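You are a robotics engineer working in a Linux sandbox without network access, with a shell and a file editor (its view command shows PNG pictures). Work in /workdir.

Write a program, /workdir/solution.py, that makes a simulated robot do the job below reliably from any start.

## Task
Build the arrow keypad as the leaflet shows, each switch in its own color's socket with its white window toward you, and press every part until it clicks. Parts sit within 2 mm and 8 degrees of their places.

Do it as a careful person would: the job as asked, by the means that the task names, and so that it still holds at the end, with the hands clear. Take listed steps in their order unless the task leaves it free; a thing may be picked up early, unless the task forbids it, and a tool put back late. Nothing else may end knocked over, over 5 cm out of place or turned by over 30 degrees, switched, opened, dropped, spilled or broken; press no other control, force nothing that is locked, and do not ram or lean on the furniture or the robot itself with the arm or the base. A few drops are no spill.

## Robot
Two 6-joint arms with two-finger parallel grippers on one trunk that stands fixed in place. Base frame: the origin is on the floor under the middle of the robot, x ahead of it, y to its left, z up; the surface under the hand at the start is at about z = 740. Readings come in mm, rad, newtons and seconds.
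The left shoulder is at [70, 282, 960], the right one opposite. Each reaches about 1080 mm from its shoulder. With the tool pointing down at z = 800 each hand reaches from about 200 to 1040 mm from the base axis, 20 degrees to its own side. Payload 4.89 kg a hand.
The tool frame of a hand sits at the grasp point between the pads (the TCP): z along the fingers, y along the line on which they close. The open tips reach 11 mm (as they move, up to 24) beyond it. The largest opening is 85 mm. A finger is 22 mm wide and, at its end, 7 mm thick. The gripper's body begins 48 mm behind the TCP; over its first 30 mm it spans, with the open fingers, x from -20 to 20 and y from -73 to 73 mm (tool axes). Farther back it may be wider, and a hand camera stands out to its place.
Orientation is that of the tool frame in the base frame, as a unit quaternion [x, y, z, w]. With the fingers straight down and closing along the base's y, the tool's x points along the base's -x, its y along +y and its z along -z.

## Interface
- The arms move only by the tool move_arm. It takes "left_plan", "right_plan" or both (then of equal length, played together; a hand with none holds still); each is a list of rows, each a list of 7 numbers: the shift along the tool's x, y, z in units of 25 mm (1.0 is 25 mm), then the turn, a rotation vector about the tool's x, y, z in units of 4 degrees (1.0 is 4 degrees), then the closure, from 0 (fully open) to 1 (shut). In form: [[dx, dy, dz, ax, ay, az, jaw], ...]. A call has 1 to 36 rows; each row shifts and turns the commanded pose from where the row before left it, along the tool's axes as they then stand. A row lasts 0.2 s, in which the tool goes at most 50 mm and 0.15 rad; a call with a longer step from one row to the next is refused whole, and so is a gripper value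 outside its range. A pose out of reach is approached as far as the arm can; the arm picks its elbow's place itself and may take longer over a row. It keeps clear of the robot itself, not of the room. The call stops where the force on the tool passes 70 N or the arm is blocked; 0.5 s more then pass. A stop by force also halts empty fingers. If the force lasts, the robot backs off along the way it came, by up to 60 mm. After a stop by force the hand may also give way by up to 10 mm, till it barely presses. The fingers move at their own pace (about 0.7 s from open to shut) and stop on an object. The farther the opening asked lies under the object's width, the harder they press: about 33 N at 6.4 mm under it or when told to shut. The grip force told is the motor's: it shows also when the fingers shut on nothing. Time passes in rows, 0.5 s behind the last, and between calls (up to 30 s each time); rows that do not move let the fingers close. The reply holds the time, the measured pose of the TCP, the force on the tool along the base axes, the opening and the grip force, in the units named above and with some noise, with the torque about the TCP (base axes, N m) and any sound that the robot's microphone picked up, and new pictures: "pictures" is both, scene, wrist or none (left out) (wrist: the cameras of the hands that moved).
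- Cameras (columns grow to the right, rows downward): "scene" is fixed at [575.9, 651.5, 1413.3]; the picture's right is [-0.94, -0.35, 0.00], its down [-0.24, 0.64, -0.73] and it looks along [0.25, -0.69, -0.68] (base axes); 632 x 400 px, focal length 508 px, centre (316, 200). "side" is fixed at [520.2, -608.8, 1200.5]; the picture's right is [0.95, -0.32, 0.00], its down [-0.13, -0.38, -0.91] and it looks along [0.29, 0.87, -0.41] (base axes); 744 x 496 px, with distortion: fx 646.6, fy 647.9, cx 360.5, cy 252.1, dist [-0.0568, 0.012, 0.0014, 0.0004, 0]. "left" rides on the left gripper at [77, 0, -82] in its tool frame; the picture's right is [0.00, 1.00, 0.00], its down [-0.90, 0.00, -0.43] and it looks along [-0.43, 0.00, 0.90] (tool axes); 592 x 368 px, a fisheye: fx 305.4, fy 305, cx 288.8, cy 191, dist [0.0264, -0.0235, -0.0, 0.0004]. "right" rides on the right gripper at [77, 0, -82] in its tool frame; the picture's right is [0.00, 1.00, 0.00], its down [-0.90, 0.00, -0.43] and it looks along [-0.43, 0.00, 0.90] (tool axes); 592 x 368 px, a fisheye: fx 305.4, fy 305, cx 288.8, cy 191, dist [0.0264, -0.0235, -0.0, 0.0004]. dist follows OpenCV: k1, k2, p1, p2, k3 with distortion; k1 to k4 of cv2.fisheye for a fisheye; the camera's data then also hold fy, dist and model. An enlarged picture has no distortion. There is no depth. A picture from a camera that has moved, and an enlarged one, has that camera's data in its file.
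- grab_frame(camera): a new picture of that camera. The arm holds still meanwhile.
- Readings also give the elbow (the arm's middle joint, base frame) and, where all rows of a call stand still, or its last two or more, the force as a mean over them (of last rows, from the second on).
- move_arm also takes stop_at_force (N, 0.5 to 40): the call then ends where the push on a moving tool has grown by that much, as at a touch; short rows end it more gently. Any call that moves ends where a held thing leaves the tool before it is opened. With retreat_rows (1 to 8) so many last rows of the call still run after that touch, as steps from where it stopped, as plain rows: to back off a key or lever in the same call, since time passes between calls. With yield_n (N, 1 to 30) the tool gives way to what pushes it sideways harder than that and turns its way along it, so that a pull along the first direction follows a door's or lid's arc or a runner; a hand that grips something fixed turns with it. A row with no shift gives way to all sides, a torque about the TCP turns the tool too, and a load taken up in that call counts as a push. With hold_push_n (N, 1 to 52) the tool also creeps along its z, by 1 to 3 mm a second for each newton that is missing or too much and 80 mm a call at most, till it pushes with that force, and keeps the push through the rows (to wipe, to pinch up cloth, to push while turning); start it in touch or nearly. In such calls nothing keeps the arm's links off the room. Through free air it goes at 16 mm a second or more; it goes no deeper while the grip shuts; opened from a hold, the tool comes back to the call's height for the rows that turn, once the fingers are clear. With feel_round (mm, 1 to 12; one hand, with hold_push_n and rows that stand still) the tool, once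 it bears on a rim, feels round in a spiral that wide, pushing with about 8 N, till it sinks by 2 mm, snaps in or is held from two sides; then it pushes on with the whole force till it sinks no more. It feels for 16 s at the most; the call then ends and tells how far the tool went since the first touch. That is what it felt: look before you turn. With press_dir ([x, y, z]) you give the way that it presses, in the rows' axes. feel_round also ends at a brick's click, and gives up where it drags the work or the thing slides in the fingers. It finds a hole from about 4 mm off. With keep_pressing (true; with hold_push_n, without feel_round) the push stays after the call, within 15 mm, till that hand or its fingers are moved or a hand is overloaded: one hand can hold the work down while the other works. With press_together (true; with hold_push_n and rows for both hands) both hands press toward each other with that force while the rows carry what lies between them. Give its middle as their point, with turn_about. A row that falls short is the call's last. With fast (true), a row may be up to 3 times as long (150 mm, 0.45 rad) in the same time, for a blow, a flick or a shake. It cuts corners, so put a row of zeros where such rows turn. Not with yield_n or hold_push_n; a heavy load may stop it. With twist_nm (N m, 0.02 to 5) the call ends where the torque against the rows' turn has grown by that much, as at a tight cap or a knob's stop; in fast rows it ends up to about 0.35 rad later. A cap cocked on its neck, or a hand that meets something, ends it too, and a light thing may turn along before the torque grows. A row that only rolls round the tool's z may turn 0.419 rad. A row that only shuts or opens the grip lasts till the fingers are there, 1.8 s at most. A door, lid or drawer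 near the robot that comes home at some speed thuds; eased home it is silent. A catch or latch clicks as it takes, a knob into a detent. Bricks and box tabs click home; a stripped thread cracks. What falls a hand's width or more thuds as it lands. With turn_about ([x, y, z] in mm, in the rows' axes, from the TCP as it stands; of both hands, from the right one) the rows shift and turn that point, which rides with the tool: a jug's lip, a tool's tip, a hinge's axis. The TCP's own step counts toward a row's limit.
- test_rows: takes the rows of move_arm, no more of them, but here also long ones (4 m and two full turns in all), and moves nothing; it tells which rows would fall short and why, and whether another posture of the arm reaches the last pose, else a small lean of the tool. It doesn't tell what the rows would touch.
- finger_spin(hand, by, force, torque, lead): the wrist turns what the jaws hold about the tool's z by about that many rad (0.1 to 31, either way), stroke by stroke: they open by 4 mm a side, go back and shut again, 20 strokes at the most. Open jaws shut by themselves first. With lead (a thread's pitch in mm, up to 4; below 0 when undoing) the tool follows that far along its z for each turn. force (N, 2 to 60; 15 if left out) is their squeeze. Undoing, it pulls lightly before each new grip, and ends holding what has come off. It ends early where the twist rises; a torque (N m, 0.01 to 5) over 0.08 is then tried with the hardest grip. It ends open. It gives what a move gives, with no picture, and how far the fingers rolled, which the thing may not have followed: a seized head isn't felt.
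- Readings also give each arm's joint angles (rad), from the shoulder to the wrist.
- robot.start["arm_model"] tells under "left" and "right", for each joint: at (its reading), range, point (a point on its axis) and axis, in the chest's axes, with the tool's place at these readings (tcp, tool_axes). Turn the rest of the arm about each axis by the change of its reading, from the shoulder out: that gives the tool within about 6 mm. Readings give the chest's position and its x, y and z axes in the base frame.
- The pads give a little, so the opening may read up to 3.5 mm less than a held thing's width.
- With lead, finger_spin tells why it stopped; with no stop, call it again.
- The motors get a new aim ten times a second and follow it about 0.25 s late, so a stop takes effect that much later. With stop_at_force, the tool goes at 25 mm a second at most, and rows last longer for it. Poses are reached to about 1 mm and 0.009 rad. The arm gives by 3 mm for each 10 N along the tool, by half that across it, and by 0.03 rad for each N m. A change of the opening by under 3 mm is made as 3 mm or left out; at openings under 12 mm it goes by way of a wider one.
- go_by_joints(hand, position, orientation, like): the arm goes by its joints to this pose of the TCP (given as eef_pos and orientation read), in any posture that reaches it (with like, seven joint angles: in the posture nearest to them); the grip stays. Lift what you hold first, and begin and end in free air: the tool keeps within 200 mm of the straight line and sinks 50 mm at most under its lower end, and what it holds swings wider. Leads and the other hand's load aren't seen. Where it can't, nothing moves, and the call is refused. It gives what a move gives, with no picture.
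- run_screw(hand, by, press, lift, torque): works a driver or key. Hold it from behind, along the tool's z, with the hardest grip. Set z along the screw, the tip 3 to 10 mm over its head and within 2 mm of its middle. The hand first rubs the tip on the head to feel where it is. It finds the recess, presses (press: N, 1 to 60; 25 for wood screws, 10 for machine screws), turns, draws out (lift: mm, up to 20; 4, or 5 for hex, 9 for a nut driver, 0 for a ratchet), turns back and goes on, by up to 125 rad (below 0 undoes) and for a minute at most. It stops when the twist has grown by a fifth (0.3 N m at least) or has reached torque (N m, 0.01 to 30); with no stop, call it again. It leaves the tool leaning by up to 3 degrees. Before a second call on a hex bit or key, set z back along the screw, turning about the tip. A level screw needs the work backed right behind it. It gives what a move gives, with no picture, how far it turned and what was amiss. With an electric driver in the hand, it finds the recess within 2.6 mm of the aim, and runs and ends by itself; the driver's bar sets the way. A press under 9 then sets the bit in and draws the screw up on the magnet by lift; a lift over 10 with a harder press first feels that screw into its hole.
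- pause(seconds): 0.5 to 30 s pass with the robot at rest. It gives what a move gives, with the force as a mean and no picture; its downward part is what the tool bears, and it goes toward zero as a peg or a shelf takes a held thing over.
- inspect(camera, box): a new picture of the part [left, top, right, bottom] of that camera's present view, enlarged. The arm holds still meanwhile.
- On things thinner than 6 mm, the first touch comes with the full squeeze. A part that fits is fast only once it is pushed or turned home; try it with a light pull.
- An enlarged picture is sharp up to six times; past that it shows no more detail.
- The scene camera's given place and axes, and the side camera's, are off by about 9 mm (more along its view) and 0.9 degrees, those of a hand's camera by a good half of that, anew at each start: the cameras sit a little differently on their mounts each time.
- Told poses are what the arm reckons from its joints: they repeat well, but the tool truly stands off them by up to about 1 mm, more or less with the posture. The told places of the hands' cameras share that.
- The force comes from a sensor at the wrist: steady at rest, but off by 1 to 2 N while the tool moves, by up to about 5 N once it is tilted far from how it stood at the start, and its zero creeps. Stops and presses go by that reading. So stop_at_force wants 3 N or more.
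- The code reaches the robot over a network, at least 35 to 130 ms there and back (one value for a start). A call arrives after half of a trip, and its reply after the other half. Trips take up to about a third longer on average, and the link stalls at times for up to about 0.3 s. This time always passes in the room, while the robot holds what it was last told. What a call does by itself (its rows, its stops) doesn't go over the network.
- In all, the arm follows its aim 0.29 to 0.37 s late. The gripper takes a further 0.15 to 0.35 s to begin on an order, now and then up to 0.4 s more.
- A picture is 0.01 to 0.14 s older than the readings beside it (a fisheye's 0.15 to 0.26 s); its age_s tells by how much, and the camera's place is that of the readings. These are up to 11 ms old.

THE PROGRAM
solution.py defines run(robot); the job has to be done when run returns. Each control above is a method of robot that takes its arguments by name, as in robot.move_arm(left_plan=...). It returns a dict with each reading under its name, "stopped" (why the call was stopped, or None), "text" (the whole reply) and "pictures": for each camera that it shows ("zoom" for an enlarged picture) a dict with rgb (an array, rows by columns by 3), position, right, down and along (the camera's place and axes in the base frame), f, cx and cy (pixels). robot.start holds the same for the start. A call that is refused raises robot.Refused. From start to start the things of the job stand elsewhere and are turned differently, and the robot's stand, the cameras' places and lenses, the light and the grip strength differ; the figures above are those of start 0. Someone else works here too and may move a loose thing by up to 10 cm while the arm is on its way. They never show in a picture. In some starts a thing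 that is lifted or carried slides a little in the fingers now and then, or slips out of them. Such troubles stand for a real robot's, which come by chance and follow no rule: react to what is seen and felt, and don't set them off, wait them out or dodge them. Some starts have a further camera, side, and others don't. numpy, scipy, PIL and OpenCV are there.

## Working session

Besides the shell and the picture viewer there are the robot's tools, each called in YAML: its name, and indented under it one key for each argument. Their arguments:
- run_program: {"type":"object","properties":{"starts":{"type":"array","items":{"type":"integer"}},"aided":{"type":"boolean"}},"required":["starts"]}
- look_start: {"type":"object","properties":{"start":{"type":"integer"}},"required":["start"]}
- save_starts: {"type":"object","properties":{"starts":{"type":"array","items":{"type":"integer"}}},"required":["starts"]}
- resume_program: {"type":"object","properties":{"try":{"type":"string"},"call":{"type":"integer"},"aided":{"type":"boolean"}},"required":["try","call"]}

Start 0 reads:
time: 0.0
left_eef_pos: [610.6, 323.6, 997.8]
left_orientation: [0.0, 1.0, 0.0, 0.0]
left_wrist_force: [0.0, 0.0, 0.0]
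left_torque: [0.0, 0.0, 0.0]
left_width: 85.2
left_finger_force: 0.0
left_joint angles: [-0.07, 0.18, 0.0, 1.752, 1.932, 1.571, -0.068]
left_elbow: [136.0, 418.1, 1377.8]
right_eef_pos: [540.1, -148.9, 1083.5]
right_orientation: [-0.001, 1.0, -0.001, 0.0]
right_wrist_force: [0.0, 0.0, 0.0]
right_torque: [0.0, 0.0, 0.0]
right_width: 85.2
right_finger_force: 0.1
right_joint angles: [0.269, 0.112, 0.0, 1.606, 1.716, 1.573, 0.267]
right_elbow: [103.9, -401.1, 1382.1]
chest position: [0.2, -0.1, 959.8]
chest axes: [[1.0, 0.0, 0.0], [0.0, 1.0, 0.0], [0.0, 0.0, 1.0]]
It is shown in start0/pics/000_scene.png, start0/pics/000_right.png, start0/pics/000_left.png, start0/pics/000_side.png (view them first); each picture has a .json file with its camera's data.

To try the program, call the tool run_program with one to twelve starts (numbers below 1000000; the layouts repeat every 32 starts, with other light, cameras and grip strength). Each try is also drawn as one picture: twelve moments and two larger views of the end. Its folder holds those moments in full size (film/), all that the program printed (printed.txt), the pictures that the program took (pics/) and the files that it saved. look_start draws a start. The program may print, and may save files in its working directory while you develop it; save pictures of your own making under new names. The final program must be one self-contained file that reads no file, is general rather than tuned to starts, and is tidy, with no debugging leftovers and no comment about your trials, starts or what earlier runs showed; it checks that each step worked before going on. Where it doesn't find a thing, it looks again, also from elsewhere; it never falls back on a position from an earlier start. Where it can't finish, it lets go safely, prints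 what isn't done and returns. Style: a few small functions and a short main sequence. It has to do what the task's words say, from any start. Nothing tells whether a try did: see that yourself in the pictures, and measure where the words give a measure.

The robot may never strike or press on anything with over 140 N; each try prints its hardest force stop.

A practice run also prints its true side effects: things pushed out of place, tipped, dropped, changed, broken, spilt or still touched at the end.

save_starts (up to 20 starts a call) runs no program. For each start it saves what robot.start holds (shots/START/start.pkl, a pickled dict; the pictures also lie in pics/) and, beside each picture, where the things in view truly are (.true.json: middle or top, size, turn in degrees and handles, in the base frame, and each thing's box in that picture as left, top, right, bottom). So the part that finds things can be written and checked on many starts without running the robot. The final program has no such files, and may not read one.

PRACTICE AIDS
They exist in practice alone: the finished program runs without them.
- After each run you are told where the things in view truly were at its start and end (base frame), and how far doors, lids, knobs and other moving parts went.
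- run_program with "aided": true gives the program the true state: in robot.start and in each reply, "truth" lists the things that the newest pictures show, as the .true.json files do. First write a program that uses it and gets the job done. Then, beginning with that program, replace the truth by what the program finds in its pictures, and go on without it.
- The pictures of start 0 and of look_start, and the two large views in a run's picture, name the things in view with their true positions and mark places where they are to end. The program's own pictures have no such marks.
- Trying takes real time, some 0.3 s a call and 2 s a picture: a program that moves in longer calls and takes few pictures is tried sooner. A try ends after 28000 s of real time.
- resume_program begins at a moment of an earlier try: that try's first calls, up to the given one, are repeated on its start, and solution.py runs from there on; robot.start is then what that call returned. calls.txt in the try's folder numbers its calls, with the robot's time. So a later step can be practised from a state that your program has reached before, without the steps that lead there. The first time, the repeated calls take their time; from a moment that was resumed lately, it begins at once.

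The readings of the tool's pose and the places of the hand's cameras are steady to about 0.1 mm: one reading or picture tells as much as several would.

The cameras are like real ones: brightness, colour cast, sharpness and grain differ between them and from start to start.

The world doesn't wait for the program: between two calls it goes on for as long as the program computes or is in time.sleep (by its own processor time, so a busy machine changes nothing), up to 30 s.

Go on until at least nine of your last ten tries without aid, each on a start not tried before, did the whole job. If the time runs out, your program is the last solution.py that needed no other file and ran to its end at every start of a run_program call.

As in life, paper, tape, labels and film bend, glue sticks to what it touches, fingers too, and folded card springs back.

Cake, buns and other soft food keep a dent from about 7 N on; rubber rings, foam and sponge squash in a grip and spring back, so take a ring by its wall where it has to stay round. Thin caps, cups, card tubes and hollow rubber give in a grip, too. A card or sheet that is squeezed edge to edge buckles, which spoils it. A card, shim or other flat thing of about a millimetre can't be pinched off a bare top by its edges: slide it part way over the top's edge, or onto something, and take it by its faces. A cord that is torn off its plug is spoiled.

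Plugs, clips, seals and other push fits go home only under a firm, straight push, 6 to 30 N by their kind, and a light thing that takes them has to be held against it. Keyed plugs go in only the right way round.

```bash
cd /workdir; ls -laR . | head -60; cat start0/pics/*.json; nproc; python3 -V
```

```text
.:
total 16
drwxr-xr-x  4 agent agent 4096 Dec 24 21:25 .
drwxr-xr-x 22 root  root  4096 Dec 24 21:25 ..
drwxr-xr-x  2 agent agent 4096 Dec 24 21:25 pics
drwxr-xr-x  3 agent agent 4096 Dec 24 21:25 start0

./pics:
total 8
drwxr-xr-x 2 agent agent 4096 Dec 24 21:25 .
drwxr-xr-x 4 agent agent 4096 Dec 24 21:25 ..

./start0:
total 12
drwxr-xr-x 3 agent agent 4096 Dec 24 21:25 .
drwxr-xr-x 4 agent agent 4096 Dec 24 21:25 ..
drwxr-xr-x 2 agent agent 4096 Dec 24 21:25 pics

./start0/pics:
total 1640
drwxr-xr-x 2 agent agent   4096 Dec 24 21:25 .
drwxr-xr-x 3 agent agent   4096 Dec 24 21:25 ..
-rw-r--r-- 1 agent agent    269 Jan  1  1970 000_left.json
-rw-r--r-- 1 agent agent 323644 Jan  1  1970 000_left.png
-rw-r--r-- 1 agent agent    270 Jan  1  1970 000_right.json
-rw-r--r-- 1 agent agent 348146 Jan  1  1970 000_right.png
-rw-r--r-- 1 agent agent    196 Jan  1  1970 000_scene.json
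-rw-r--r-- 1 agent agent 405512 Jan  1  1970 000_scene.png
-rw-r--r-- 1 agent agent    274 Jan  1  1970 000_side.json
-rw-r--r-- 1 agent agent 565280 Jan  1  1970 000_side.png
{"position": [534.2, 324.2, 1080.6], "right": [0.0007, 1.0, -0.0004], "down": [0.9028, -0.0005, 0.4301], "along": [0.4301, -0.0006, -0.9028], "f": 305.4, "cx": 288.8, "cy": 191.0, "fy": 305.0, "dist": [0.0264, -0.0235, -0.0, 0.0004], "model": "fisheye", "age_s": 0.205}{"position": [464.0, -151.1, 1165.0], "right": [-0.0003, 1.0, -0.0008], "down": [0.9027, 0.0006, 0.4301], "along": [0.4301, -0.0006, -0.9027], "f": 305.4, "cx": 288.8, "cy": 191.0, "fy": 305.0, "dist": [0.0264, -0.0235, -0.0, 0.0004], "model": "fisheye", "age_s": 0.196}{"position": [575.9, 651.5, 1413.3], "right": [-0.9384, -0.3455, 0.0], "down": [-0.2353, 0.6392, -0.7321], "along": [0.253, -0.6871, -0.6811], "f": 507.5, "cx": 316.0, "cy": 200.0, "age_s": 0.059}{"position": [520.2, -608.8, 1200.5], "right": [0.9483, -0.3174, 0.0], "down": [-0.1288, -0.3849, -0.9139], "along": [0.2901, 0.8667, -0.4058], "f": 646.6, "cx": 360.5, "cy": 252.1, "fy": 647.9, "dist": [-0.0568, 0.012, 0.0014, 0.0004, 0], "model": "radial", "age_s": 0.102}2
Python 3.13.15
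```

View /workdir/start0/pics/000_scene.png

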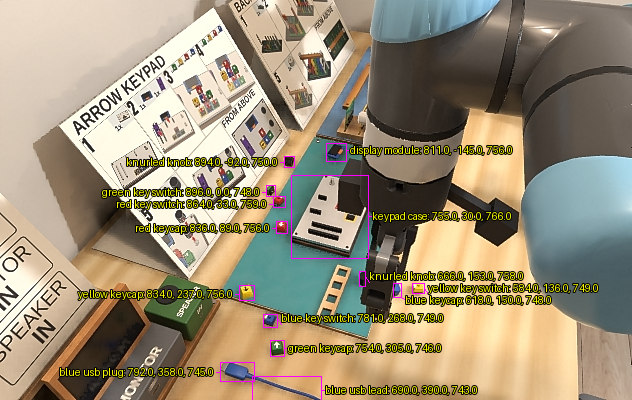

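View /workdir/start0/pics/000_right.png

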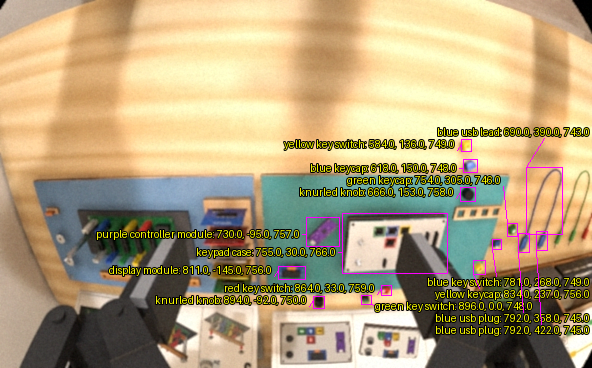

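View /workdir/start0/pics/000_left.png

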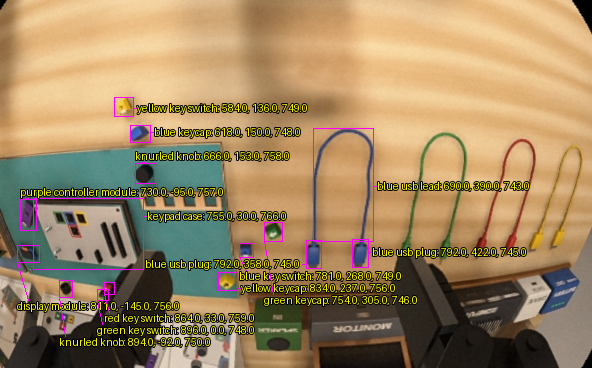

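View /workdir/start0/pics/000_side.png

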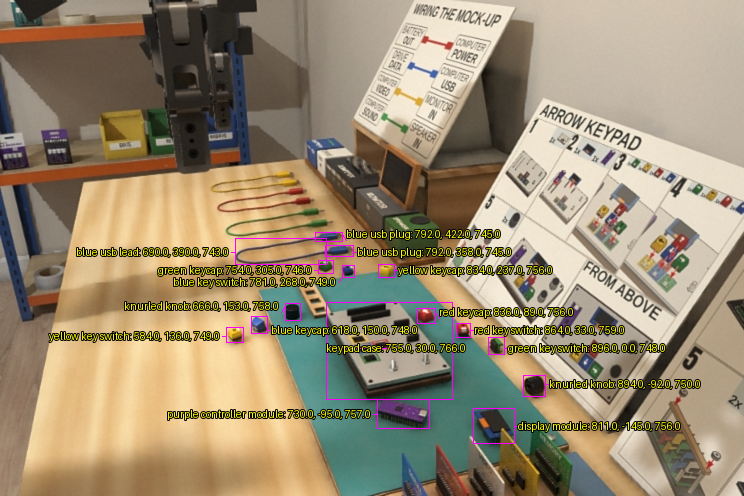

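save_starts:
  starts: [0,1,2,3,4,5,6,7,8,9,10,11,12,13,14,15]

```text
shots/0: start.pkl, pics/000_scene.true.json, pics/000_right.true.json, pics/000_left.true.json, pics/000_side.true.json
shots/1: start.pkl, pics/000_scene.true.json, pics/000_right.true.json, pics/000_left.true.json, pics/000_side.true.json
shots/2: start.pkl, pics/000_scene.true.json, pics/000_right.true.json, pics/000_left.true.json, pics/000_side.true.json
shots/3: start.pkl, pics/000_scene.true.json, pics/000_right.true.json, pics/000_left.true.json, pics/000_side.true.json
shots/4: start.pkl, pics/000_scene.true.json, pics/000_right.true.json, pics/000_left.true.json, pics/000_side.true.json
shots/5: start.pkl, pics/000_scene.true.json, pics/000_right.true.json, pics/000_left.true.json, pics/000_side.true.json
shots/6: start.pkl, pics/000_scene.true.json, pics/000_right.true.json, pics/000_left.true.json, pics/000_side.true.json
shots/7: start.pkl, pics/000_scene.true.json, pics/000_right.true.json, pics/000_left.true.json, pics/000_side.true.json
shots/8: start.pkl, pics/000_scene.true.json, pics/000_right.true.json, pics/000_left.true.json, pics/000_side.true.json
shots/9: start.pkl, pics/000_scene.true.json, pics/000_right.true.json, pics/000_left.true.json, pics/000_side.true.json
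shots/10: start.pkl, pics/000_scene.true.json, pics/000_right.true.json, pics/000_left.true.json, pics/000_side.true.json
shots/11: start.pkl, pics/000_scene.true.json, pics/000_right.true.json, pics/000_left.true.json, pics/000_side.true.json
shots/12: start.pkl, pics/000_scene.true.json, pics/000_right.true.json, pics/000_left.true.json, pics/000_side.true.json
shots/13: start.pkl, pics/000_scene.true.json, pics/000_right.true.json, pics/000_left.true.json, pics/000_side.true.json
shots/14: start.pkl, pics/000_scene.true.json, pics/000_right.true.json, pics/000_left.true.json, pics/000_side.true.json
shots/15: start.pkl, pics/000_scene.true.json, pics/000_right.true.json, pics/000_left.true.json, pics/000_side.true.json
```

```bash
cd /workdir; ls -R shots/0; cat shots/0/pics/000_side.true.json; echo; cat shots/0/pics/000_right.true.json; python3 -c "
import pickle
d=pickle.load(open('shots/0/start.pkl','rb'))
for k,v in d.items():
    if k=='pictures':
        for c,p in v.items(): print(c,{a:(b if a!='rgb' else b.shape) for a,b in p.items()})
    else: print(k,v)
"; pip list 2>/dev/null; free -g; which gcc g++ cc
```

```text
shots/0:
pics
start.pkl

shots/0/pics:
000_left.json
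000_left.png
000_left.true.json
000_right.json
000_right.png
000_right.true.json
000_scene.json
000_scene.png
000_scene.true.json
000_side.json
000_side.png
000_side.true.json
{"time_s": 0.0, "things": [{"name": "keypad case", "centre": [755.0, 30.0, 766.0], "size": [172.0, 104.0, 33.0], "yaw": -90.0, "tilt": 0, "foot_top_z": [750.0, 783.0], "box": [326, 302, 452, 399]}, {"name": "purple controller module", "centre": [730.0, -95.0, 757.0], "size": [21.0, 52.0, 13.0], "yaw": -132.0, "tilt": 0, "foot_top_z": [750.0, 763.0], "box": [377, 399, 429, 428]}, {"name": "display module", "centre": [811.0, -145.0, 756.0], "size": [44.0, 26.0, 13.0], "yaw": -95.0, "tilt": 0, "foot_top_z": [750.0, 763.0], "box": [473, 408, 514, 443]}, {"name": "blue key switch", "centre": [781.0, 268.0, 749.0], "size": [16.0, 16.0, 19.0], "yaw": 90.0, "tilt": 0, "foot_top_z": [740.0, 759.0], "box": [342, 265, 354, 277]}, {"name": "red key switch", "centre": [864.0, 33.0, 759.0], "size": [16.0, 16.0, 19.0], "yaw": -15.0, "tilt": 0, "foot_top_z": [750.0, 769.0], "box": [456, 323, 470, 337]}, {"name": "yellow key switch", "centre": [584.0, 136.0, 749.0], "size": [16.0, 16.0, 19.0], "yaw": 109.0, "tilt": 0, "foot_top_z": [740.0, 759.0], "box": [226, 327, 243, 342]}, {"name": "green key switch", "centre": [896.0, 0.0, 748.0], "size": [16.0, 16.0, 19.0], "yaw": -5.0, "tilt": 90, "foot_top_z": [740.0, 756.0], "box": [488, 337, 504, 354]}, {"name": "blue keycap", "centre": [618.0, 150.0, 748.0], "size": [18.0, 18.0, 12.0], "yaw": -153.0, "tilt": 105, "foot_top_z": [738.0, 758.0], "box": [251, 316, 267, 333]}, {"name": "red keycap", "centre": [836.0, 89.0, 756.0], "size": [18.0, 18.0, 12.0], "yaw": 13.0, "tilt": 0, "foot_top_z": [750.0, 762.0], "box": [417, 308, 435, 323]}, {"name": "yellow keycap", "centre":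 [834.0, 237.0, 756.0], "size": [18.0, 18.0, 12.0], "yaw": -49.0, "tilt": 0, "foot_top_z": [750.0, 762.0], "box": [378, 264, 394, 277]}, {"name": "green keycap", "centre": [754.0, 305.0, 746.0], "size": [18.0, 18.0, 12.0], "yaw": -61.0, "tilt": 0, "foot_top_z": [740.0, 752.0], "box": [318, 260, 333, 273]}, {"name": "knurled knob", "centre": [666.0, 153.0, 758.0], "size": [20.0, 20.0, 16.0], "yaw": 173.0, "tilt": 0, "foot_top_z": [750.0, 766.0], "box": [285, 303, 300, 320]}, {"name": "knurled knob", "centre": [894.0, -92.0, 750.0], "size": [20.0, 20.0, 16.0], "yaw": -88.0, "tilt": 90, "foot_top_z": [736.0, 764.0], "box": [523, 375, 545, 396]}, {"name": "blue usb lead", "centre": [690.0, 390.0, 743.0], "corners": [[769.0, 358.0, 745.0], [769.0, 422.0, 745.0], [631.0, 414.0, 742.0], [632.0, 373.0, 742.0]], "top_z": 745.0, "box": [235, 238, 326, 264]}, {"name": "blue usb plug", "centre": [792.0, 358.0, 745.0], "size": [17.0, 10.0, 48.0], "yaw": -90.0, "tilt": 90, "foot_top_z": [740.0, 750.0], "box": [325, 245, 353, 256]}, {"name": "blue usb plug", "centre": [792.0, 422.0, 745.0], "size": [17.0, 10.0, 48.0], "yaw": -90.0, "tilt": 90, "foot_top_z": [740.0, 750.0], "box": [315, 232, 342, 241]}]}
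{"time_s": 0.0, "things": [{"name": "keypad case", "centre": [755.0, 30.0, 766.0], "size": [172.0, 104.0, 33.0], "yaw": -90.0, "tilt": 0, "foot_top_z": [750.0, 783.0], "box": [342, 213, 447, 273]}, {"name": "purple controller module", "centre": [730.0, -95.0, 757.0], "size": [21.0, 52.0, 13.0], "yaw": -132.0, "tilt": 0, "foot_top_z": [750.0, 763.0], "box": [306, 217, 339, 246]}, {"name": "display module", "centre": [811.0, -145.0, 756.0], "size": [44.0, 26.0, 13.0], "yaw": -95.0, "tilt": 0, "foot_top_z": [750.0, 763.0], "box": [278, 266, 305, 279]}, {"name": "blue key switch", "centre": [781.0, 268.0, 749.0], "size": [16.0, 16.0, 19.0], "yaw": 90.0, "tilt": 0, "foot_top_z": [740.0, 759.0], "box": [492, 239, 501, 249]}, {"name": "red key switch", "centre": [864.0, 33.0, 759.0], "size": [16.0, 16.0, 19.0], "yaw": -15.0, "tilt": 0, "foot_top_z": [750.0, 769.0], "box": [381, 285, 391, 295]}, {"name": "yellow key switch", "centre": [584.0, 136.0, 749.0], "size": [16.0, 16.0, 19.0], "yaw": 109.0, "tilt": 0, "foot_top_z": [740.0, 759.0], "box": [461, 139, 471, 151]}, {"name": "green key switch", "centre": [896.0, 0.0, 748.0], "size": [16.0, 16.0, 19.0], "yaw": -5.0, "tilt": 90, "foot_top_z": [740.0, 756.0], "box": [361, 295, 371, 304]}, {"name": "blue keycap", "centre": [618.0, 150.0, 748.0], "size": [18.0, 18.0, 12.0], "yaw": -153.0, "tilt": 105, "foot_top_z": [738.0, 758.0], "box": [463, 159, 477, 172]}, {"name": "red keycap", "centre": [836.0, 89.0, 756.0], "size": [18.0, 18.0, 12.0], "yaw": 13.0, "tilt": 0, "foot_top_z": [750.0, 762.0]}, {"name": "yellow keycap", "centre": [834.0, 237.0, 756.0], "size": [18.0, 18.0, 12.0], "yaw": -49.0, "tilt": 0, "foot_top_z": [750.0, 762.0], "box": [473, 260, 485, 274]}, {"name": "green keycap", "centre": [754.0, 305.0, 746.0], "size": [18.0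, 18.0, 12.0], "yaw": -61.0, "tilt": 0, "foot_top_z": [740.0, 752.0], "box": [507, 223, 517, 236]}, {"name": "knurled knob", "centre": [666.0, 153.0, 758.0], "size": [20.0, 20.0, 16.0], "yaw": 173.0, "tilt": 0, "foot_top_z": [750.0, 766.0], "box": [460, 187, 475, 201]}, {"name": "knurled knob", "centre": [894.0, -92.0, 750.0], "size": [20.0, 20.0, 16.0], "yaw": -88.0, "tilt": 90, "foot_top_z": [736.0, 764.0], "box": [313, 296, 324, 308]}, {"name": "blue usb lead", "centre": [690.0, 390.0, 743.0], "corners": [[769.0, 358.0, 745.0], [769.0, 422.0, 745.0], [631.0, 414.0, 742.0], [632.0, 373.0, 742.0]], "top_z": 745.0, "box": [526, 167, 562, 234]}, {"name": "blue usb plug", "centre": [792.0, 358.0, 745.0], "size": [17.0, 10.0, 48.0], "yaw": -90.0, "tilt": 90, "foot_top_z": [740.0, 750.0], "box": [518, 233, 529, 252]}, {"name": "blue usb plug", "centre": [792.0, 422.0, 745.0], "size": [17.0, 10.0, 48.0], "yaw": -90.0, "tilt": 90, "foot_top_z": [740.0, 750.0], "box": [536, 231, 547, 250]}]}stopped None
text time: 0.0
left_eef_pos: [610.6, 323.6, 997.8]
left_orientation: [0.0, 1.0, 0.0, 0.0]
left_wrist_force: [0.0, 0.0, 0.0]
left_torque: [0.0, 0.0, 0.0]
left_width: 85.2
left_finger_force: 0.0
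left_joint angles: [-0.07, 0.18, 0.0, 1.752, 1.932, 1.571, -0.068]
left_elbow: [136.0, 418.1, 1377.8]
right_eef_pos: [540.1, -148.9, 1083.5]
right_orientation: [-0.001, 1.0, -0.001, 0.0]
right_wrist_force: [0.0, 0.0, 0.0]
right_torque: [0.0, 0.0, 0.0]
right_width: 85.2
right_finger_force: 0.1
right_joint angles: [0.269, 0.112, 0.0, 1.606, 1.716, 1.573, 0.267]
right_elbow: [103.9, -401.1, 1382.1]
chest position: [0.2, -0.1, 959.8]
chest axes: [[1.0, 0.0, 0.0], [0.0, 1.0, 0.0], [0.0, 0.0, 1.0]]
time 0.0
left_eef_pos [610.6, 323.6, 997.8]
left_orientation [0.0, 1.0, 0.0, 0.0]
left_wrist_force [0.0, 0.0, 0.0]
left_torque [0.0, 0.0, 0.0]
left_width 85.2
left_finger_force 0.0
left_joint angles [-0.07, 0.18, 0.0, 1.752, 1.932, 1.571, -0.068]
left_elbow [136.0, 418.1, 1377.8]
right_eef_pos [540.1, -148.9, 1083.5]
right_orientation [-0.001, 1.0, -0.001, 0.0]
right_wrist_force [0.0, 0.0, 0.0]
right_torque [0.0, 0.0, 0.0]
right_width 85.2
right_finger_force 0.1
right_joint angles [0.269, 0.112, 0.0, 1.606, 1.716, 1.573, 0.267]
right_elbow [103.9, -401.1, 1382.1]
chest position [0.2, -0.1, 959.8]
chest axes [[1.0, 0.0, 0.0], [0.0, 1.0, 0.0], [0.0, 0.0, 1.0]]
scene {'position': array([ 575.9,  651.5, 1413.3]), 'right': array([-0.9384, -0.3455,  0.    ]), 'down': array([-0.2353,  0.6392, -0.7321]), 'along': array([ 0.253 , -0.6871, -0.6811]), 'f': 507.5, 'cx': 316.0, 'cy': 200.0, 'age_s': 0.059, 'rgb': (400, 632, 3)}
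right {'position': array([ 464. , -151.1, 1165. ]), 'right': array([-3.e-04,  1.e+00, -8.e-04]), 'down': array([9.027e-01, 6.000e-04, 4.301e-01]), 'along': array([ 4.301e-01, -6.000e-04, -9.027e-01]), 'f': 305.4, 'cx': 288.8, 'cy': 191.0, 'fy': 305.0, 'dist': array([ 0.0264, -0.0235, -0.    ,  0.0004]), 'model': 'fisheye', 'age_s': 0.196, 'rgb': (368, 592, 3)}
left {'position': array([ 534.2,  324.2, 1080.6]), 'right': array([ 7.e-04,  1.e+00, -4.e-04]), 'down': array([ 9.028e-01, -5.000e-04,  4.301e-01]), 'along': array([ 4.301e-01, -6.000e-04, -9.028e-01]), 'f': 305.4, 'cx': 288.8, 'cy': 191.0, 'fy': 305.0, 'dist': array([ 0.0264, -0.0235, -0.    ,  0.0004]), 'model': 'fisheye', 'age_s': 0.205, 'rgb': (368, 592, 3)}
side {'position': array([ 520.2, -608.8, 1200.5]), 'right': array([ 0.9483, -0.3174,  0.    ]), 'down': array([-0.1288, -0.3849, -0.9139]), 'along': array([ 0.2901,  0.8667, -0.4058]), 'f': 646.6, 'cx': 360.5, 'cy': 252.1, 'fy': 647.9, 'dist': array([-0.0568,  0.012 ,  0.0014,  0.0004,  0.    ]), 'model': 'radial', 'age_s': 0.102, 'rgb': (496, 744, 3)}
arm_model {'left': {'at': [-0.06912, 0.17942, 0.0, 1.75231, 1.93173, 1.57027, -0.06894], 'range': [[-2.96706, 2.96706], [-1.65806, 1.95477], [0.0, 0.0], [0.03491, 2.86234], [-1.15192, 4.76475], [-2.96706, 2.96706], [-3.05433, 3.05433]], 'point': [[60.0, 420.0, 0.0], [69.5, 282.3, 0.0], [69.5, 282.3, 0.0], [136.1, 418.3, 418.2], [502.0, 443.6, 279.8], [510.8, 316.9, 279.8], [610.6, 323.8, 179.8]], 'axis': [[0.0, 0.0, -1.0], [-0.0691, 0.9976, 0.0], [0.0, 0.0, 0.0], [-0.0691, 0.9976, 0.0], [0.0691, -0.9976, 0.0], [0.9976, 0.0691, 0.0], [0.0, 0.0005, 1.0]], 'slides': [False, False, False, False, False, False, False], 'tcp': [610.6, 323.7, 37.7], 'tool_axes': [[-1.0, -0.0003, 0.0], [-0.0003, 1.0, -0.0005], [0.0, -0.0005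, -1.0]]}, 'right': {'at': [0.2693, 0.11118, 0.0, 1.60535, 1.71636, 1.57184, 0.26756], 'range': [[-2.96706, 2.96706], [-1.65806, 1.95477], [0.0, 0.0], [0.03491, 2.86234], [-1.15192, 4.76475], [-2.96706, 2.96706], [-3.05433, 3.05433]], 'point': [[60.0, -420.0, 0.0], [23.3, -287.0, 0.0], [23.3, -287.0, 0.0], [103.6, -400.7, 422.4], [477.5, -297.5, 365.4], [443.7, -175.1, 365.4], [540.1, -148.6, 265.4]], 'axis': [[0.0, 0.0, 1.0], [-0.266, 0.964, 0.0], [0.0, 0.0, 0.0], [-0.266, 0.964, 0.0], [0.266, -0.964, 0.0], [-0.964, -0.266, 0.0002], [0.0001, -0.0011, -1.0]], 'slides': [False, False, False, False, False, False, False], 'tcp': [540.1, -148.8, 123.4], 'tool_axes': [[-1.0, -0.0017, -0.0001], [-0.0017, 1.0, -0.0011], [0.0001, -0.0011, -1.0]]}}
               total        used        free      shared  buff/cache   available
Mem:               3           0           3           0           0           3
Swap:              0           0           0which: no gcc in (/usr/local/sbin:/usr/local/bin:/usr/sbin:/usr/bin:/sbin:/bin)
which: no g++ in (/usr/local/sbin:/usr/local/bin:/usr/sbin:/usr/bin:/sbin:/bin)
which: no cc in (/usr/local/sbin:/usr/local/bin:/usr/sbin:/usr/bin:/sbin:/bin)
```

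save_starts:
  starts: [16,17,18,19,20,21,22,23,24,25,26,27,28,29,30,31]

```text
shots/16: start.pkl, pics/000_scene.true.json, pics/000_right.true.json, pics/000_left.true.json, pics/000_side.true.json
shots/17: start.pkl, pics/000_scene.true.json, pics/000_right.true.json, pics/000_left.true.json, pics/000_side.true.json
shots/18: start.pkl, pics/000_scene.true.json, pics/000_right.true.json, pics/000_left.true.json, pics/000_side.true.json
shots/19: start.pkl, pics/000_scene.true.json, pics/000_right.true.json, pics/000_left.true.json, pics/000_side.true.json
shots/20: start.pkl, pics/000_scene.true.json, pics/000_right.true.json, pics/000_left.true.json, pics/000_side.true.json
shots/21: start.pkl, pics/000_scene.true.json, pics/000_right.true.json, pics/000_left.true.json, pics/000_side.true.json
shots/22: start.pkl, pics/000_scene.true.json, pics/000_right.true.json, pics/000_left.true.json, pics/000_side.true.json
shots/23: start.pkl, pics/000_scene.true.json, pics/000_right.true.json, pics/000_left.true.json, pics/000_side.true.json
shots/24: start.pkl, pics/000_scene.true.json, pics/000_right.true.json, pics/000_left.true.json, pics/000_side.true.json
shots/25: start.pkl, pics/000_scene.true.json, pics/000_right.true.json, pics/000_left.true.json, pics/000_side.true.json
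shots/26: start.pkl, pics/000_scene.true.json, pics/000_right.true.json, pics/000_left.true.json, pics/000_side.true.json
shots/27: start.pkl, pics/000_scene.true.json, pics/000_right.true.json, pics/000_left.true.json, pics/000_side.true.json
shots/28: start.pkl, pics/000_scene.true.json, pics/000_right.true.json, pics/000_left.true.json, pics/000_side.true.json
shots/29: start.pkl, pics/000_scene.true.json, pics/000_right.true.json, pics/000_left.true.json, pics/000_side.true.json
shots/30: start.pkl, pics/000_scene.true.json, pics/000_right.true.json, pics/000_left.true.json, pics/000_side.true.json
shots/31: start.pkl, pics/000_scene.true.json, pics/000_right.true.json, pics/000_left.true.json, pics/000_side.true.json
```

```bash
cd /workdir; python3 - <<'E'
import json,glob,pickle
for s in range(32):
    th={}
    for f in sorted(glob.glob(f'shots/{s}/pics/*.true.json')):
        for t in json.load(open(f))['things']:
            if 'usb' in t['name']: continue
            th[(t['name'],tuple(t['centre']))]=t
    d=pickle.load(open(f'shots/{s}/start.pkl','rb'))
    print('---',s,d['left_eef_pos'],d['right_eef_pos'],d['chest position'],[c for c in d if c in('scene','side')])
    print('; '.join(f"{k[0].replace(' module','').replace('key switch','sw').replace('keycap','cap').replace('knurled ','').replace('purple controller','ctl').replace('keypad ','')} {[int(v) for v in k[1]]} y{t.get('yaw',0):.0f} t{t.get('tilt')}" for k,t in sorted(th.items())))
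E
python3 -c "
import sys,pkgutil
print([m.name for m in pkgutil.iter_modules() if not m.name.startswith('_') and m.name not in sys.stdlib_module_names])
import cv2,numpy,scipy; print(cv2.__version__,numpy.__version__,scipy.__version__)"
```

```text
--- 0 [610.6, 323.6, 997.8] [540.1, -148.9, 1083.5] [0.2, -0.1, 959.8] []
blue sw [781, 268, 749] y90 t0; blue cap [618, 150, 748] y-153 t105; display [811, -145, 756] y-95 t0; green sw [896, 0, 748] y-5 t90; green cap [754, 305, 746] y-61 t0; case [755, 30, 766] y-90 t0; knob [666, 153, 758] y173 t0; knob [894, -92, 750] y-88 t90; ctl [730, -95, 757] y-132 t0; red sw [864, 33, 759] y-15 t0; red cap [836, 89, 756] y13 t0; yellow sw [584, 136, 749] y109 t0; yellow cap [834, 237, 756] y-49 t0
--- 1 [581.5, 421.4, 1081.6] [525.8, -194.1, 1012.2] [0.1, -0.1, 960.2] []
blue sw [865, 235, 749] y-17 t0; blue cap [917, -167, 756] y-152 t0; blue serial card [733, -292, 781] y180 t2; display [852, -154, 756] y-85 t0; green sw [725, 152, 759] y77 t0; green cap [595, 142, 746] y104 t0; case [805, -20, 766] y-90 t0; knob [645, 61, 748] y174 t0; knob [705, -20, 758] y-123 t0; ctl [616, 20, 747] y-84 t0; red sw [920, 10, 759] y85 t0; red cap [936, 86, 746] y5 t0; red processor card [765, -292, 781] y180 t2; white video card [797, -292, 781] y180 t2; yellow sw [729, 49, 759] y-175 t0; yellow cap [766, 275, 746] y163 t0
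--- 2 [528.8, 186.3, 1095.5] [648.9, -264.7, 1101.5] [-0.2, 0.1, 960.0] []
blue sw [721, -197, 759] y-164 t0; blue cap [656, -36, 756] y-144 t0; blue serial card [683, -292, 781] y180 t2; display [785, -210, 756] y-90 t0; green sw [828, 212, 749] y88 t0; green cap [890, 166, 748] y171 t105; case [786, -42, 766] y-15 t0; knob [586, 141, 748] y158 t0; knob [858, -182, 758] y-95 t0; ctl [634, -153, 756] y85 t25; red sw [664, 108, 759] y-169 t0; red cap [810, 94, 756] y-48 t0; red processor card [715, -292, 781] y180 t2; white video card [747, -292, 781] y180 t2; yellow sw [647, -205, 759] y-126 t0; yellow cap [604, 67, 746] y121 t0
--- 3 [586.5, 142.8, 1090.3] [572.9, -301.0, 1092.8] [0.1, 0.0, 960.0] []
blue sw [694, 42, 749] y-89 t0; blue cap [426, 55, 746] y120 t0; display [692, -305, 756] y84 t0; green sw [495, -36, 759] y-101 t0; green cap [701, -144, 756] y144 t0; case [480, -214, 764] y-24 t5; knob [503, -91, 758] y9 t0; knob [585, -417, 758] y-36 t0; ctl [703, -198, 757] y-102 t0; red sw [640, -199, 759] y-47 t0; red cap [660, -129, 756] y-168 t0; yellow sw [433, -341, 749] y-163 t0; yellow cap [629, -29, 756] y-54 t0
--- 4 [620.2, 194.3, 1013.9] [638.6, -220.3, 1006.2] [0.1, -0.1, 959.9] []
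blue sw [792, 2, 759] y32 t0; blue cap [810, 84, 756] y115 t0; blue serial card [683, -292, 781] y180 t2; display [851, -114, 756] y-178 t0; green sw [897, -54, 748] y62 t75; green cap [728, 37, 756] y-55 t0; case [605, -1, 762] y71 t5; knob [670, -197, 758] y59 t0; knob [745, -181, 758] y42 t0; ctl [546, -160, 747] y-138 t0; red sw [852, 71, 759] y159 t0; red cap [784, -57, 756] y-103 t0; red processor card [715, -292, 781] y180 t2; white video card [747, -292, 781] y180 t2; yellow sw [773, 250, 749] y-139 t0; yellow cap [873, 162, 756] y-113 t0
--- 5 [664.7, 179.4, 1000.7] [602.4, -330.2, 1079.2] [0.0, -0.1, 960.0] []
blue sw [714, -177, 759] y-47 t0; blue cap [650, 177, 746] y19 t0; blue serial card [733, -342, 781] y180 t2; display [736, -253, 756] y-125 t0; green sw [901, 142, 759] y154 t0; green cap [698, 93, 756] y42 t0; case [795, -52, 766] y93 t0; knob [811, 67, 758] y-24 t0; knob [936, -257, 752] y-93 t35; ctl [594, -52, 747] y12 t0; red sw [907, 18, 759] y118 t0; red cap [711, 186, 746] y147 t0; yellow sw [902, -183, 759] y-167 t0; yellow cap [654, -10, 746] y50 t0
--- 6 [675.6, 248.6, 1041.1] [526.8, -288.9, 1057.6] [0.0, 0.1, 960.2] []
blue sw [836, 119, 759] y-5 t0; blue cap [908, -177, 756] y-56 t0; blue serial card [733, -342, 781] y180 t2; display [802, -183, 756] y-28 t0; green sw [708, 65, 759] y160 t0; green cap [814, 199, 746] y-68 t0; case [836, -60, 766] y162 t0; knob [690, -127, 758] y-48 t0; knob [906, -244, 758] y-138 t0; ctl [691, -202, 757] y-138 t0; red sw [700, 17, 759] y93 t0; red cap [669, -19, 746] y6 t0; yellow sw [865, 78, 759] y121 t0; yellow cap [594, 58, 746] y-80 t0
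--- 7 [531.1, 179.5, 1067.6] [646.1, -389.0, 1077.5] [-0.1, 0.0, 960.2] []
blue sw [836, 33, 749] y-7 t0; blue cap [823, 123, 756] y-121 t0; blue serial card [633, -342, 781] y180 t2; display [632, -272, 756] y177 t0; green sw [603, 8, 759] y80 t0; green cap [623, 119, 756] y-118 t0; case [723, -59, 766] y-88 t0; knob [618, -170, 758] y-73 t0; knob [811, -243, 758] y-126 t0; ctl [815, -47, 757] y-167 t0; red sw [485, 79, 749] y128 t0; red cap [579, -98, 753] y57 t38; red processor card [665, -342, 781] y180 t2; white video card [697, -342, 781] y180 t2; yellow sw [619, -47, 759] y-85 t0; yellow cap [564, -7, 746] y-89 t0
--- 8 [555.1, 320.8, 1078.7] [684.3, -312.9, 1070.3] [-0.1, -0.1, 960.1] []
blue sw [867, 153, 759] y71 t0; blue cap [758, 42, 756] y60 t0; blue serial card [783, -242, 781] y180 t2; display [938, -164, 756] y36 t0; green sw [709, 105, 749] y49 t0; green cap [763, -24, 756] y156 t0; case [893, 73, 766] y1 t0; knob [707, -33, 748] y-20 t0; knob [752, -168, 758] y-169 t0; ctl [919, -97, 757] y-114 t0; red sw [832, 298, 749] y-154 t0; red cap [656, 66, 746] y-146 t0; red processor card [815, -242, 781] y180 t2; white video card [847, -242, 781] y180 t2; yellow sw [752, 182, 759] y-147 t0; yellow cap [971, -49, 756] y-136 t0
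--- 9 [519.5, 211.1, 1028.5] [682.7, -320.4, 1068.8] [0.1, 0.2, 960.0] []
blue sw [616, 123, 759] y134 t0; blue cap [662, 268, 746] y56 t0; display [749, -164, 756] y81 t0; green sw [712, -128, 759] y-3 t0; green cap [575, 85, 751] y67 t45; case [705, -20, 766] y-90 t0; knob [599, -7, 758] y-47 t0; knob [823, -111, 758] y44 t0; ctl [601, -177, 757] y42 t0; red sw [702, 235, 749] y169 t0; red cap [566, 198, 746] y134 t0; red processor card [665, -292, 781] y180 t2; white video card [697, -292, 781] y180 t2; yellow clock card [729, -292, 781] y180 t2; yellow sw [530, -60, 749] y-157 t0; yellow cap [803, 19, 756] y43 t0
--- 10 [496.5, 259.4, 1091.5] [679.0, -209.1, 1009.6] [-0.0, 0.4, 959.9] []
blue sw [835, 178, 749] y-178 t0; blue cap [844, 65, 756] y57 t0; blue serial card [733, -342, 781] y180 t2; display [603, -42, 746] y120 t0; green sw [811, 139, 759] y-124 t0; green cap [705, 126, 756] y-119 t0; case [805, -70, 766] y-90 t0; knob [703, -269, 758] y-35 t0; knob [899, -228, 758] y82 t0; ctl [759, -244, 757] y147 t0; red sw [720, 198, 749] y49 t0; red cap [955, -63, 746] y176 t180; red processor card [765, -342, 781] y180 t2; white video card [797, -342, 781] y180 t2; yellow sw [701, -17, 759] y101 t0; yellow cap [770, 202, 746] y70 t0
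--- 11 [613.6, 141.3, 1059.2] [630.6, -385.6, 1019.5] [-0.1, 0.2, 959.9] []
blue sw [575, -81, 748] y82 t75; blue cap [781, -40, 756] y45 t0; blue serial card [633, -492, 781] y180 t2; display [819, -408, 751] y18 t15; green sw [631, -61, 759] y-22 t26; green cap [634, 63, 746] y-168 t0; case [705, -220, 766] y-90 t0; knob [516, -275, 748] y65 t0; knob [606, -219, 758] y-42 t0; ctl [641, -388, 757] y41 t0; red sw [804, -118, 759] y-31 t0; red cap [818, -302, 756] y-77 t0; red processor card [665, -492, 781] y180 t2; white video card [697, -492, 781] y180 t2; yellow sw [508, -230, 749] y33 t0; yellow cap [772, 13, 746] y-166 t180
--- 12 [651.3, 401.8, 1029.2] [524.3, -197.3, 1081.4] [0.0, -0.2, 960.0] []
blue sw [842, 215, 759] y-96 t0; blue cap [946, 160, 748] y99 t105; display [896, -92, 756] y112 t0; green audio lead [740, 520, 743] y0 tNone; green sw [887, 198, 759] y-129 t0; green cap [670, 241, 748] y-12 t105; case [785, 23, 766] y-78 t0; knob [628, -127, 748] y-158 t0; knob [662, -57, 748] y-140 t0; ctl [673, 23, 753] y-69 t15; red sw [800, 238, 759] y-122 t0; red cap [931, -37, 752] y108 t47; yellow sw [792, 200, 759] y130 t0; yellow cap [795, 282, 746] y179 t0
--- 13 [549.3, 285.2, 1033.9] [544.9, -131.5, 1072.5] [0.2, 0.1, 960.1] []
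blue sw [695, 182, 749] y105 t0; blue cap [619, -115, 748] y-109 t105; display [865, -148, 751] y174 t15; green audio lead [690, 420, 743] y0 tNone; green sw [806, 182, 749] y146 t0; green cap [748, 109, 756] y107 t0; case [797, -17, 766] y123 t0; knob [580, -189, 748] y33 t0; knob [648, -217, 758] y124 t0; ctl [765, -218, 757] y-179 t0; red sw [574, 113, 749] y146 t0; red cap [590, -128, 746] y74 t0; yellow sw [801, -254, 759] y-14 t0; yellow cap [613, 253, 746] y100 t0
--- 14 [543.3, 240.1, 1028.3] [666.9, -395.7, 1047.4] [0.0, -0.1, 959.9] []
blue sw [895, 69, 759] y175 t0; blue cap [752, -243, 756] y161 t0; blue serial card [733, -342, 781] y180 t2; display [900, -186, 756] y63 t0; green sw [709, 216, 749] y-77 t0; green cap [814, 15, 756] y-128 t0; case [684, -76, 764] y-43 t5; knob [837, -262, 758] y23 t0; knob [890, -273, 758] y30 t0; ctl [802, 109, 757] y49 t0; red sw [803, 204, 749] y35 t0; red cap [908, 119, 756] y15 t0; red processor card [765, -342, 781] y180 t2; white video card [797, -342, 781] y180 t2; yellow sw [867, 132, 759] y-79 t0; yellow cap [872, -131, 756] y-156 t0
--- 15 [565.6, 283.2, 994.0] [564.0, -202.9, 1081.4] [-0.0, 0.0, 960.1] []
blue sw [540, 151, 749] y-128 t0; blue cap [660, -5, 746] y105 t0; blue serial card [733, -242, 781] y180 t2; display [565, -34, 746] y-100 t0; green sw [722, 119, 759] y65 t0; green cap [886, 277, 746] y116 t0; case [805, 30, 766] y-90 t0; knob [614, 129, 748] y-38 t0; knob [700, -39, 758] y-164 t0; ctl [909, 39, 757] y163 t0; red sw [917, 161, 759] y85 t0; red cap [886, -45, 756] y31 t0; red processor card [765, -242, 781] y180 t2; yellow sw [941, -88, 749] y77 t0; yellow cap [951, 117, 746] y-70 t180
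--- 16 [668.8, 304.0, 999.4] [523.5, -200.2, 1044.8] [-0.1, 0.1, 960.1] []
blue sw [796, 97, 759] y-47 t0; blue cap [805, 164, 746] y69 t0; display [669, 35, 749] y-107 t46; green audio lead [740, 420, 743] y0 tNone; green sw [882, -33, 759] y-128 t0; green cap [874, 179, 746] y71 t0; case [805, -70, 766] y-90 t0; knob [576, -124, 748] y128 t0; knob [908, -83, 758] y-163 t0; ctl [911, -249, 757] y-146 t0; red sw [710, -111, 759] y172 t0; red cap [748, -216, 756] y-89 t0; yellow sw [654, 144, 749] y3 t0; yellow cap [792, 208, 746] y1 t0
--- 17 [676.6, 272.8, 1036.1] [637.6, -189.4, 1006.7] [0.1, -0.0, 960.0] []
blue sw [766, 119, 759] y65 t0; blue cap [611, 185, 756] y163 t0; blue serial card [633, -192, 781] y180 t2; display [577, 63, 751] y-24 t15; green sw [707, 190, 759] y123 t0; green cap [821, 5, 756] y177 t0; case [679, 22, 766] y-92 t0; knob [570, -5, 748] y8 t0; knob [743, -98, 758] y180 t0; ctl [804, -60, 757] y-99 t0; red sw [573, 289, 748] y-1 t75; red cap [553, 198, 746] y63 t0; red processor card [665, -192, 781] y180 t2; white video card [697, -192, 781] y180 t2; yellow sw [463, 2, 749] y138 t0; yellow cap [525, 60, 746] y-15 t0
--- 18 [648.8, 260.9, 1058.8] [618.8, -307.4, 1090.5] [-0.0, -0.2, 959.9] []
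blue sw [709, -185, 759] y39 t0; blue cap [811, 264, 746] y-160 t0; blue serial card [683, -292, 781] y180 t2; display [661, -80, 756] y-45 t0; green sw [774, 251, 749] y-158 t0; green cap [585, 61, 746] y150 t0; case [755, -20, 766] y-90 t0; knob [626, -4, 750] y89 t90; knob [860, -16, 758] y32 t0; ctl [864, -142, 757] y88 t0; red sw [592, -168, 749] y-28 t0; red cap [714, 244, 746] y-74 t0; red processor card [715, -292, 781] y180 t2; yellow sw [845, 35, 759] y72 t0; yellow cap [655, 164, 756] y-25 t0
--- 19 [658.6, 340.9, 1077.9] [628.3, -283.4, 1004.9] [-0.0, -0.1, 960.1] []
blue sw [653, 121, 759] y-58 t0; blue cap [777, -11, 756] y-162 t0; blue serial card [683, -342, 781] y180 t2; display [832, 13, 756] y-78 t0; green sw [758, 206, 749] y105 t0; green cap [596, 156, 746] y-41 t0; case [649, -87, 765] y-17 t2; knob [812, -83, 758] y-6 t0; knob [845, 86, 758] y62 t0; ctl [853, -182, 757] y-5 t0; red sw [782, 29, 759] y-10 t0; red cap [795, -131, 756] y-102 t0; red processor card [715, -342, 781] y180 t2; white video card [747, -342, 781] y180 t2; yellow sw [778, 118, 759] y-180 t0; yellow cap [591, 71, 746] y57 t0
--- 20 [568.7, 254.0, 1063.9] [513.5, -225.0, 1043.7] [-0.0, 0.1, 960.0] []
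blue sw [756, 138, 759] y169 t0; blue cap [740, -99, 756] y141 t0; blue serial card [783, -292, 781] y180 t2; display [678, -55, 746] y-8 t0; green sw [765, -142, 759] y102 t0; green cap [775, 255, 746] y-31 t0; case [855, -20, 766] y-90 t0; knob [618, -161, 748] y-120 t0; knob [784, -224, 758] y115 t0; ctl [973, -7, 757] y24 t0; red sw [968, 197, 759] y161 t0; red cap [707, 59, 746] y37 t0; red processor card [815, -292, 781] y180 t2; yellow sw [853, 156, 759] y140 t0; yellow cap [873, 234, 746] y-125 t0
--- 21 [710.1, 355.5, 1011.6] [543.3, -264.0, 1000.8] [0.1, 0.1, 960.0] []
blue sw [607, 218, 749] y-8 t0; blue cap [804, 241, 746] y88 t0; blue serial card [683, -292, 781] y180 t2; display [797, -50, 756] y64 t0; green sw [752, 179, 759] y-169 t0; green cap [610, 274, 746] y144 t0; case [664, 6, 765] y164 t1; knob [663, -184, 758] y-49 t0; knob [888, -225, 750] y-84 t90; ctl [772, -190, 757] y22 t0; red sw [762, 133, 759] y-81 t0; red cap [716, -155, 756] y38 t0; red processor card [715, -292, 781] y180 t2; yellow sw [862, 33, 759] y61 t0; yellow cap [868, -108, 756] y-170 t0
--- 22 [516.3, 299.6, 1057.6] [612.7, -168.6, 994.8] [0.1, 0.3, 960.1] []
blue sw [737, 100, 759] y-48 t0; blue cap [875, 267, 756] y14 t0; blue serial card [733, -192, 781] y180 t2; display [896, 109, 756] y75 t0; green sw [928, 258, 749] y-10 t0; green cap [789, 299, 756] y-177 t0; case [644, 63, 762] y88 t7; knob [692, -111, 758] y-137 t0; knob [882, -93, 758] y-111 t0; ctl [774, 189, 757] y-85 t0; red sw [799, 228, 759] y-51 t0; red cap [698, 214, 756] y80 t0; red processor card [765, -192, 781] y180 t2; white video card [797, -192, 781] y180 t2; yellow sw [707, 308, 759] y-138 t0; yellow cap [884, 49, 756] y25 t0
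--- 23 [629.1, 234.6, 1039.3] [580.5, -301.5, 1041.4] [-0.0, 0.1, 960.0] []
blue sw [682, -19, 759] y177 t0; blue cap [869, -82, 756] y88 t0; blue serial card [683, -292, 781] y180 t2; display [722, -149, 756] y66 t0; green sw [594, 122, 749] y-16 t0; green cap [740, 204, 753] y-138 t46; case [791, 10, 766] y177 t0; knob [658, -54, 758] y-19 t0; knob [851, -158, 758] y-135 t0; ctl [795, -149, 757] y110 t0; red sw [849, 187, 759] y53 t0; red cap [821, 261, 746] y2 t0; red processor card [715, -292, 781] y180 t2; white video card [747, -292, 781] y180 t2; yellow sw [664, -128, 759] y-75 t0; yellow cap [775, -70, 756] y-1 t0
--- 24 [629.0, 385.1, 1091.5] [602.0, -173.1, 1085.9] [0.0, -0.0, 959.9] []
blue sw [773, -102, 759] y-99 t0; blue cap [871, 218, 756] y135 t0; blue serial card [683, -192, 781] y180 t2; display [656, -20, 756] y-81 t0; green sw [564, 153, 749] y-115 t0; green cap [655, 188, 756] y169 t0; case [755, 80, 766] y-90 t0; knob [660, 53, 758] y-47 t0; knob [869, 64, 758] y176 t0; ctl [839, -49, 757] y73 t0; red sw [738, 338, 749] y-65 t0; red cap [570, 333, 746] y11 t0; red processor card [715, -192, 781] y180 t2; white video card [747, -192, 781] y180 t2; yellow sw [727, -129, 759] y-9 t0; yellow cap [663, 340, 746] y-111 t0
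--- 25 [662.7, 387.0, 1029.1] [635.4, -133.5, 1038.6] [-0.0, 0.1, 960.0] []
blue sw [681, 291, 749] y-142 t0; blue cap [921, -77, 756] y-23 t0; blue serial card [733, -242, 781] y180 t2; display [627, 61, 746] y-28 t0; green sw [728, 33, 759] y-13 t0; green cap [654, -91, 746] y-174 t180; case [805, 30, 766] y-90 t0; knob [687, 14, 758] y-152 t0; knob [898, -128, 758] y114 t0; ctl [870, 158, 757] y32 t0; red sw [896, 244, 759] y116 t0; red cap [703, 239, 756] y-124 t0; red processor card [765, -242, 781] y180 t2; yellow sw [619, 191, 749] y42 t0; yellow cap [886, 86, 756] y-49 t0
--- 26 [641.1, 265.6, 1055.2] [717.6, -283.2, 1007.4] [0.1, -0.1, 959.8] []
blue sw [891, 4, 759] y-48 t0; blue cap [657, 137, 746] y-169 t0; blue serial card [733, -342, 781] y180 t2; display [915, -41, 751] y-164 t15; green sw [802, 181, 749] y-38 t0; green cap [690, 8, 756] y-99 t0; case [808, -96, 766] y89 t0; knob [696, -77, 758] y151 t0; knob [709, -267, 758] y151 t0; ctl [807, -211, 757] y-90 t0; red sw [718, -186, 759] y-173 t0; red cap [911, 82, 756] y-32 t0; red processor card [765, -342, 781] y180 t2; white video card [797, -342, 781] y180 t2; yellow sw [912, -137, 759] y-124 t0; yellow cap [876, 200, 746] y-50 t0
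--- 27 [630.1, 167.7, 1000.5] [651.6, -463.0, 1001.4] [-0.0, -0.0, 960.0] []
blue sw [691, -249, 759] y90 t0; blue cap [595, -115, 756] y126 t0; blue serial card [633, -342, 781] y180 t2; card cage [690, -520, 798] y-90 t0; display [799, -206, 756] y-165 t0; green sw [724, 130, 759] y57 t0; green cap [527, -120, 746] y-21 t0; case [735, -72, 766] y-172 t0; knob [623, -264, 758] y-93 t0; knob [676, -201, 758] y50 t0; ctl [736, -197, 757] y-90 t0; red sw [606, -213, 759] y11 t0; red cap [776, 208, 746] y112 t0; red processor card [665, -342, 781] y180 t2; yellow sw [624, 167, 748] y95 t114; yellow cap [839, -161, 746] y5 t0
--- 28 [649.7, 352.6, 1040.6] [519.9, -209.0, 1062.7] [-0.0, -0.1, 960.2] []
blue sw [736, -151, 748] y-40 t75; blue cap [691, 58, 756] y-127 t0; blue serial card [533, -292, 781] y180 t2; display [505, -70, 756] y82 t0; green sw [393, 166, 749] y-129 t0; green cap [576, -148, 756] y-148 t0; case [605, -20, 766] y-90 t0; knob [533, -155, 758] y18 t0; knob [699, -155, 758] y-84 t0; ctl [628, -197, 757] y-111 t0; red sw [565, 282, 749] y114 t0; red cap [582, 115, 756] y100 t0; red processor card [565, -292, 781] y180 t2; yellow sw [577, 167, 759] y15 t0; yellow cap [717, 189, 756] y-89 t0
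--- 29 [571.7, 322.6, 1082.0] [557.8, -203.0, 1056.8] [0.1, -0.0, 959.9] []
blue sw [794, 314, 749] y-52 t0; blue cap [588, 248, 746] y-136 t0; blue serial card [683, -242, 781] y180 t2; display [647, 15, 756] y105 t0; green sw [850, 69, 759] y122 t0; green cap [774, 188, 756] y-9 t0; case [755, 30, 766] y-90 t0; knob [530, 74, 748] y-149 t0; knob [836, -84, 758] y141 t0; ctl [620, -80, 751] y165 t34; red sw [735, 288, 749] y43 t0; red cap [616, 64, 748] y-92 t105; red processor card [715, -242, 781] y180 t2; white video card [747, -242, 781] y180 t2; yellow sw [740, 163, 759] y64 t0; yellow cap [675, 106, 756] y-2 t0
--- 30 [577.5, 185.3, 1079.0] [603.8, -203.6, 1023.9] [0.0, 0.1, 960.0] []
blue sw [645, 25, 759] y-10 t0; blue cap [793, 240, 746] y82 t0; blue serial card [683, -292, 781] y180 t2; display [770, -208, 756] y-84 t0; green sw [678, -41, 759] y-171 t0; green cap [892, 112, 748] y114 t105; case [755, -20, 766] y-90 t0; knob [819, -185, 758] y169 t0; knob [837, -146, 758] y80 t0; ctl [630, 99, 755] y-88 t20; red sw [663, 198, 759] y105 t0; red cap [581, 216, 746] y-125 t0; red processor card [715, -292, 781] y180 t2; white video card [747, -292, 781] y180 t2; yellow sw [855, -47, 759] y-163 t0; yellow cap [864, 146, 756] y147 t0
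--- 31 [538.4, 156.3, 1065.2] [644.4, -344.0, 1071.6] [0.1, 0.0, 960.0] []
blue sw [914, 99, 759] y83 t0; blue cap [558, 46, 746] y-8 t0; blue serial card [733, -342, 781] y180 t2; display [608, -90, 746] y79 t0; green sw [697, 176, 749] y-57 t0; green cap [827, 196, 746] y44 t0; case [805, -70, 766] y-90 t0; knob [717, -113, 758] y-35 t0; knob [915, -237, 758] y98 t0; ctl [911, -51, 757] y83 t0; red sw [690, -75, 759] y-45 t0; red cap [751, 205, 746] y168 t0; red processor card [765, -342, 781] y180 t2; white video card [797, -342, 781] y180 t2; yellow sw [717, 46, 759] y28 t0; yellow cap [751, -195, 756] y-177 t0
['cv2', 'robot_link', 'test', 'xxlimited', 'xxlimited_35', 'xxsubtype', 'OpenGL', 'PIL', 'absl', 'etils', 'fsspec', 'glfw', 'importlib_resources', 'mujoco', 'numpy', 'scipy', 'typing_extensions', 'zipp']
4.12.0 2.3.5 1.16.1
```

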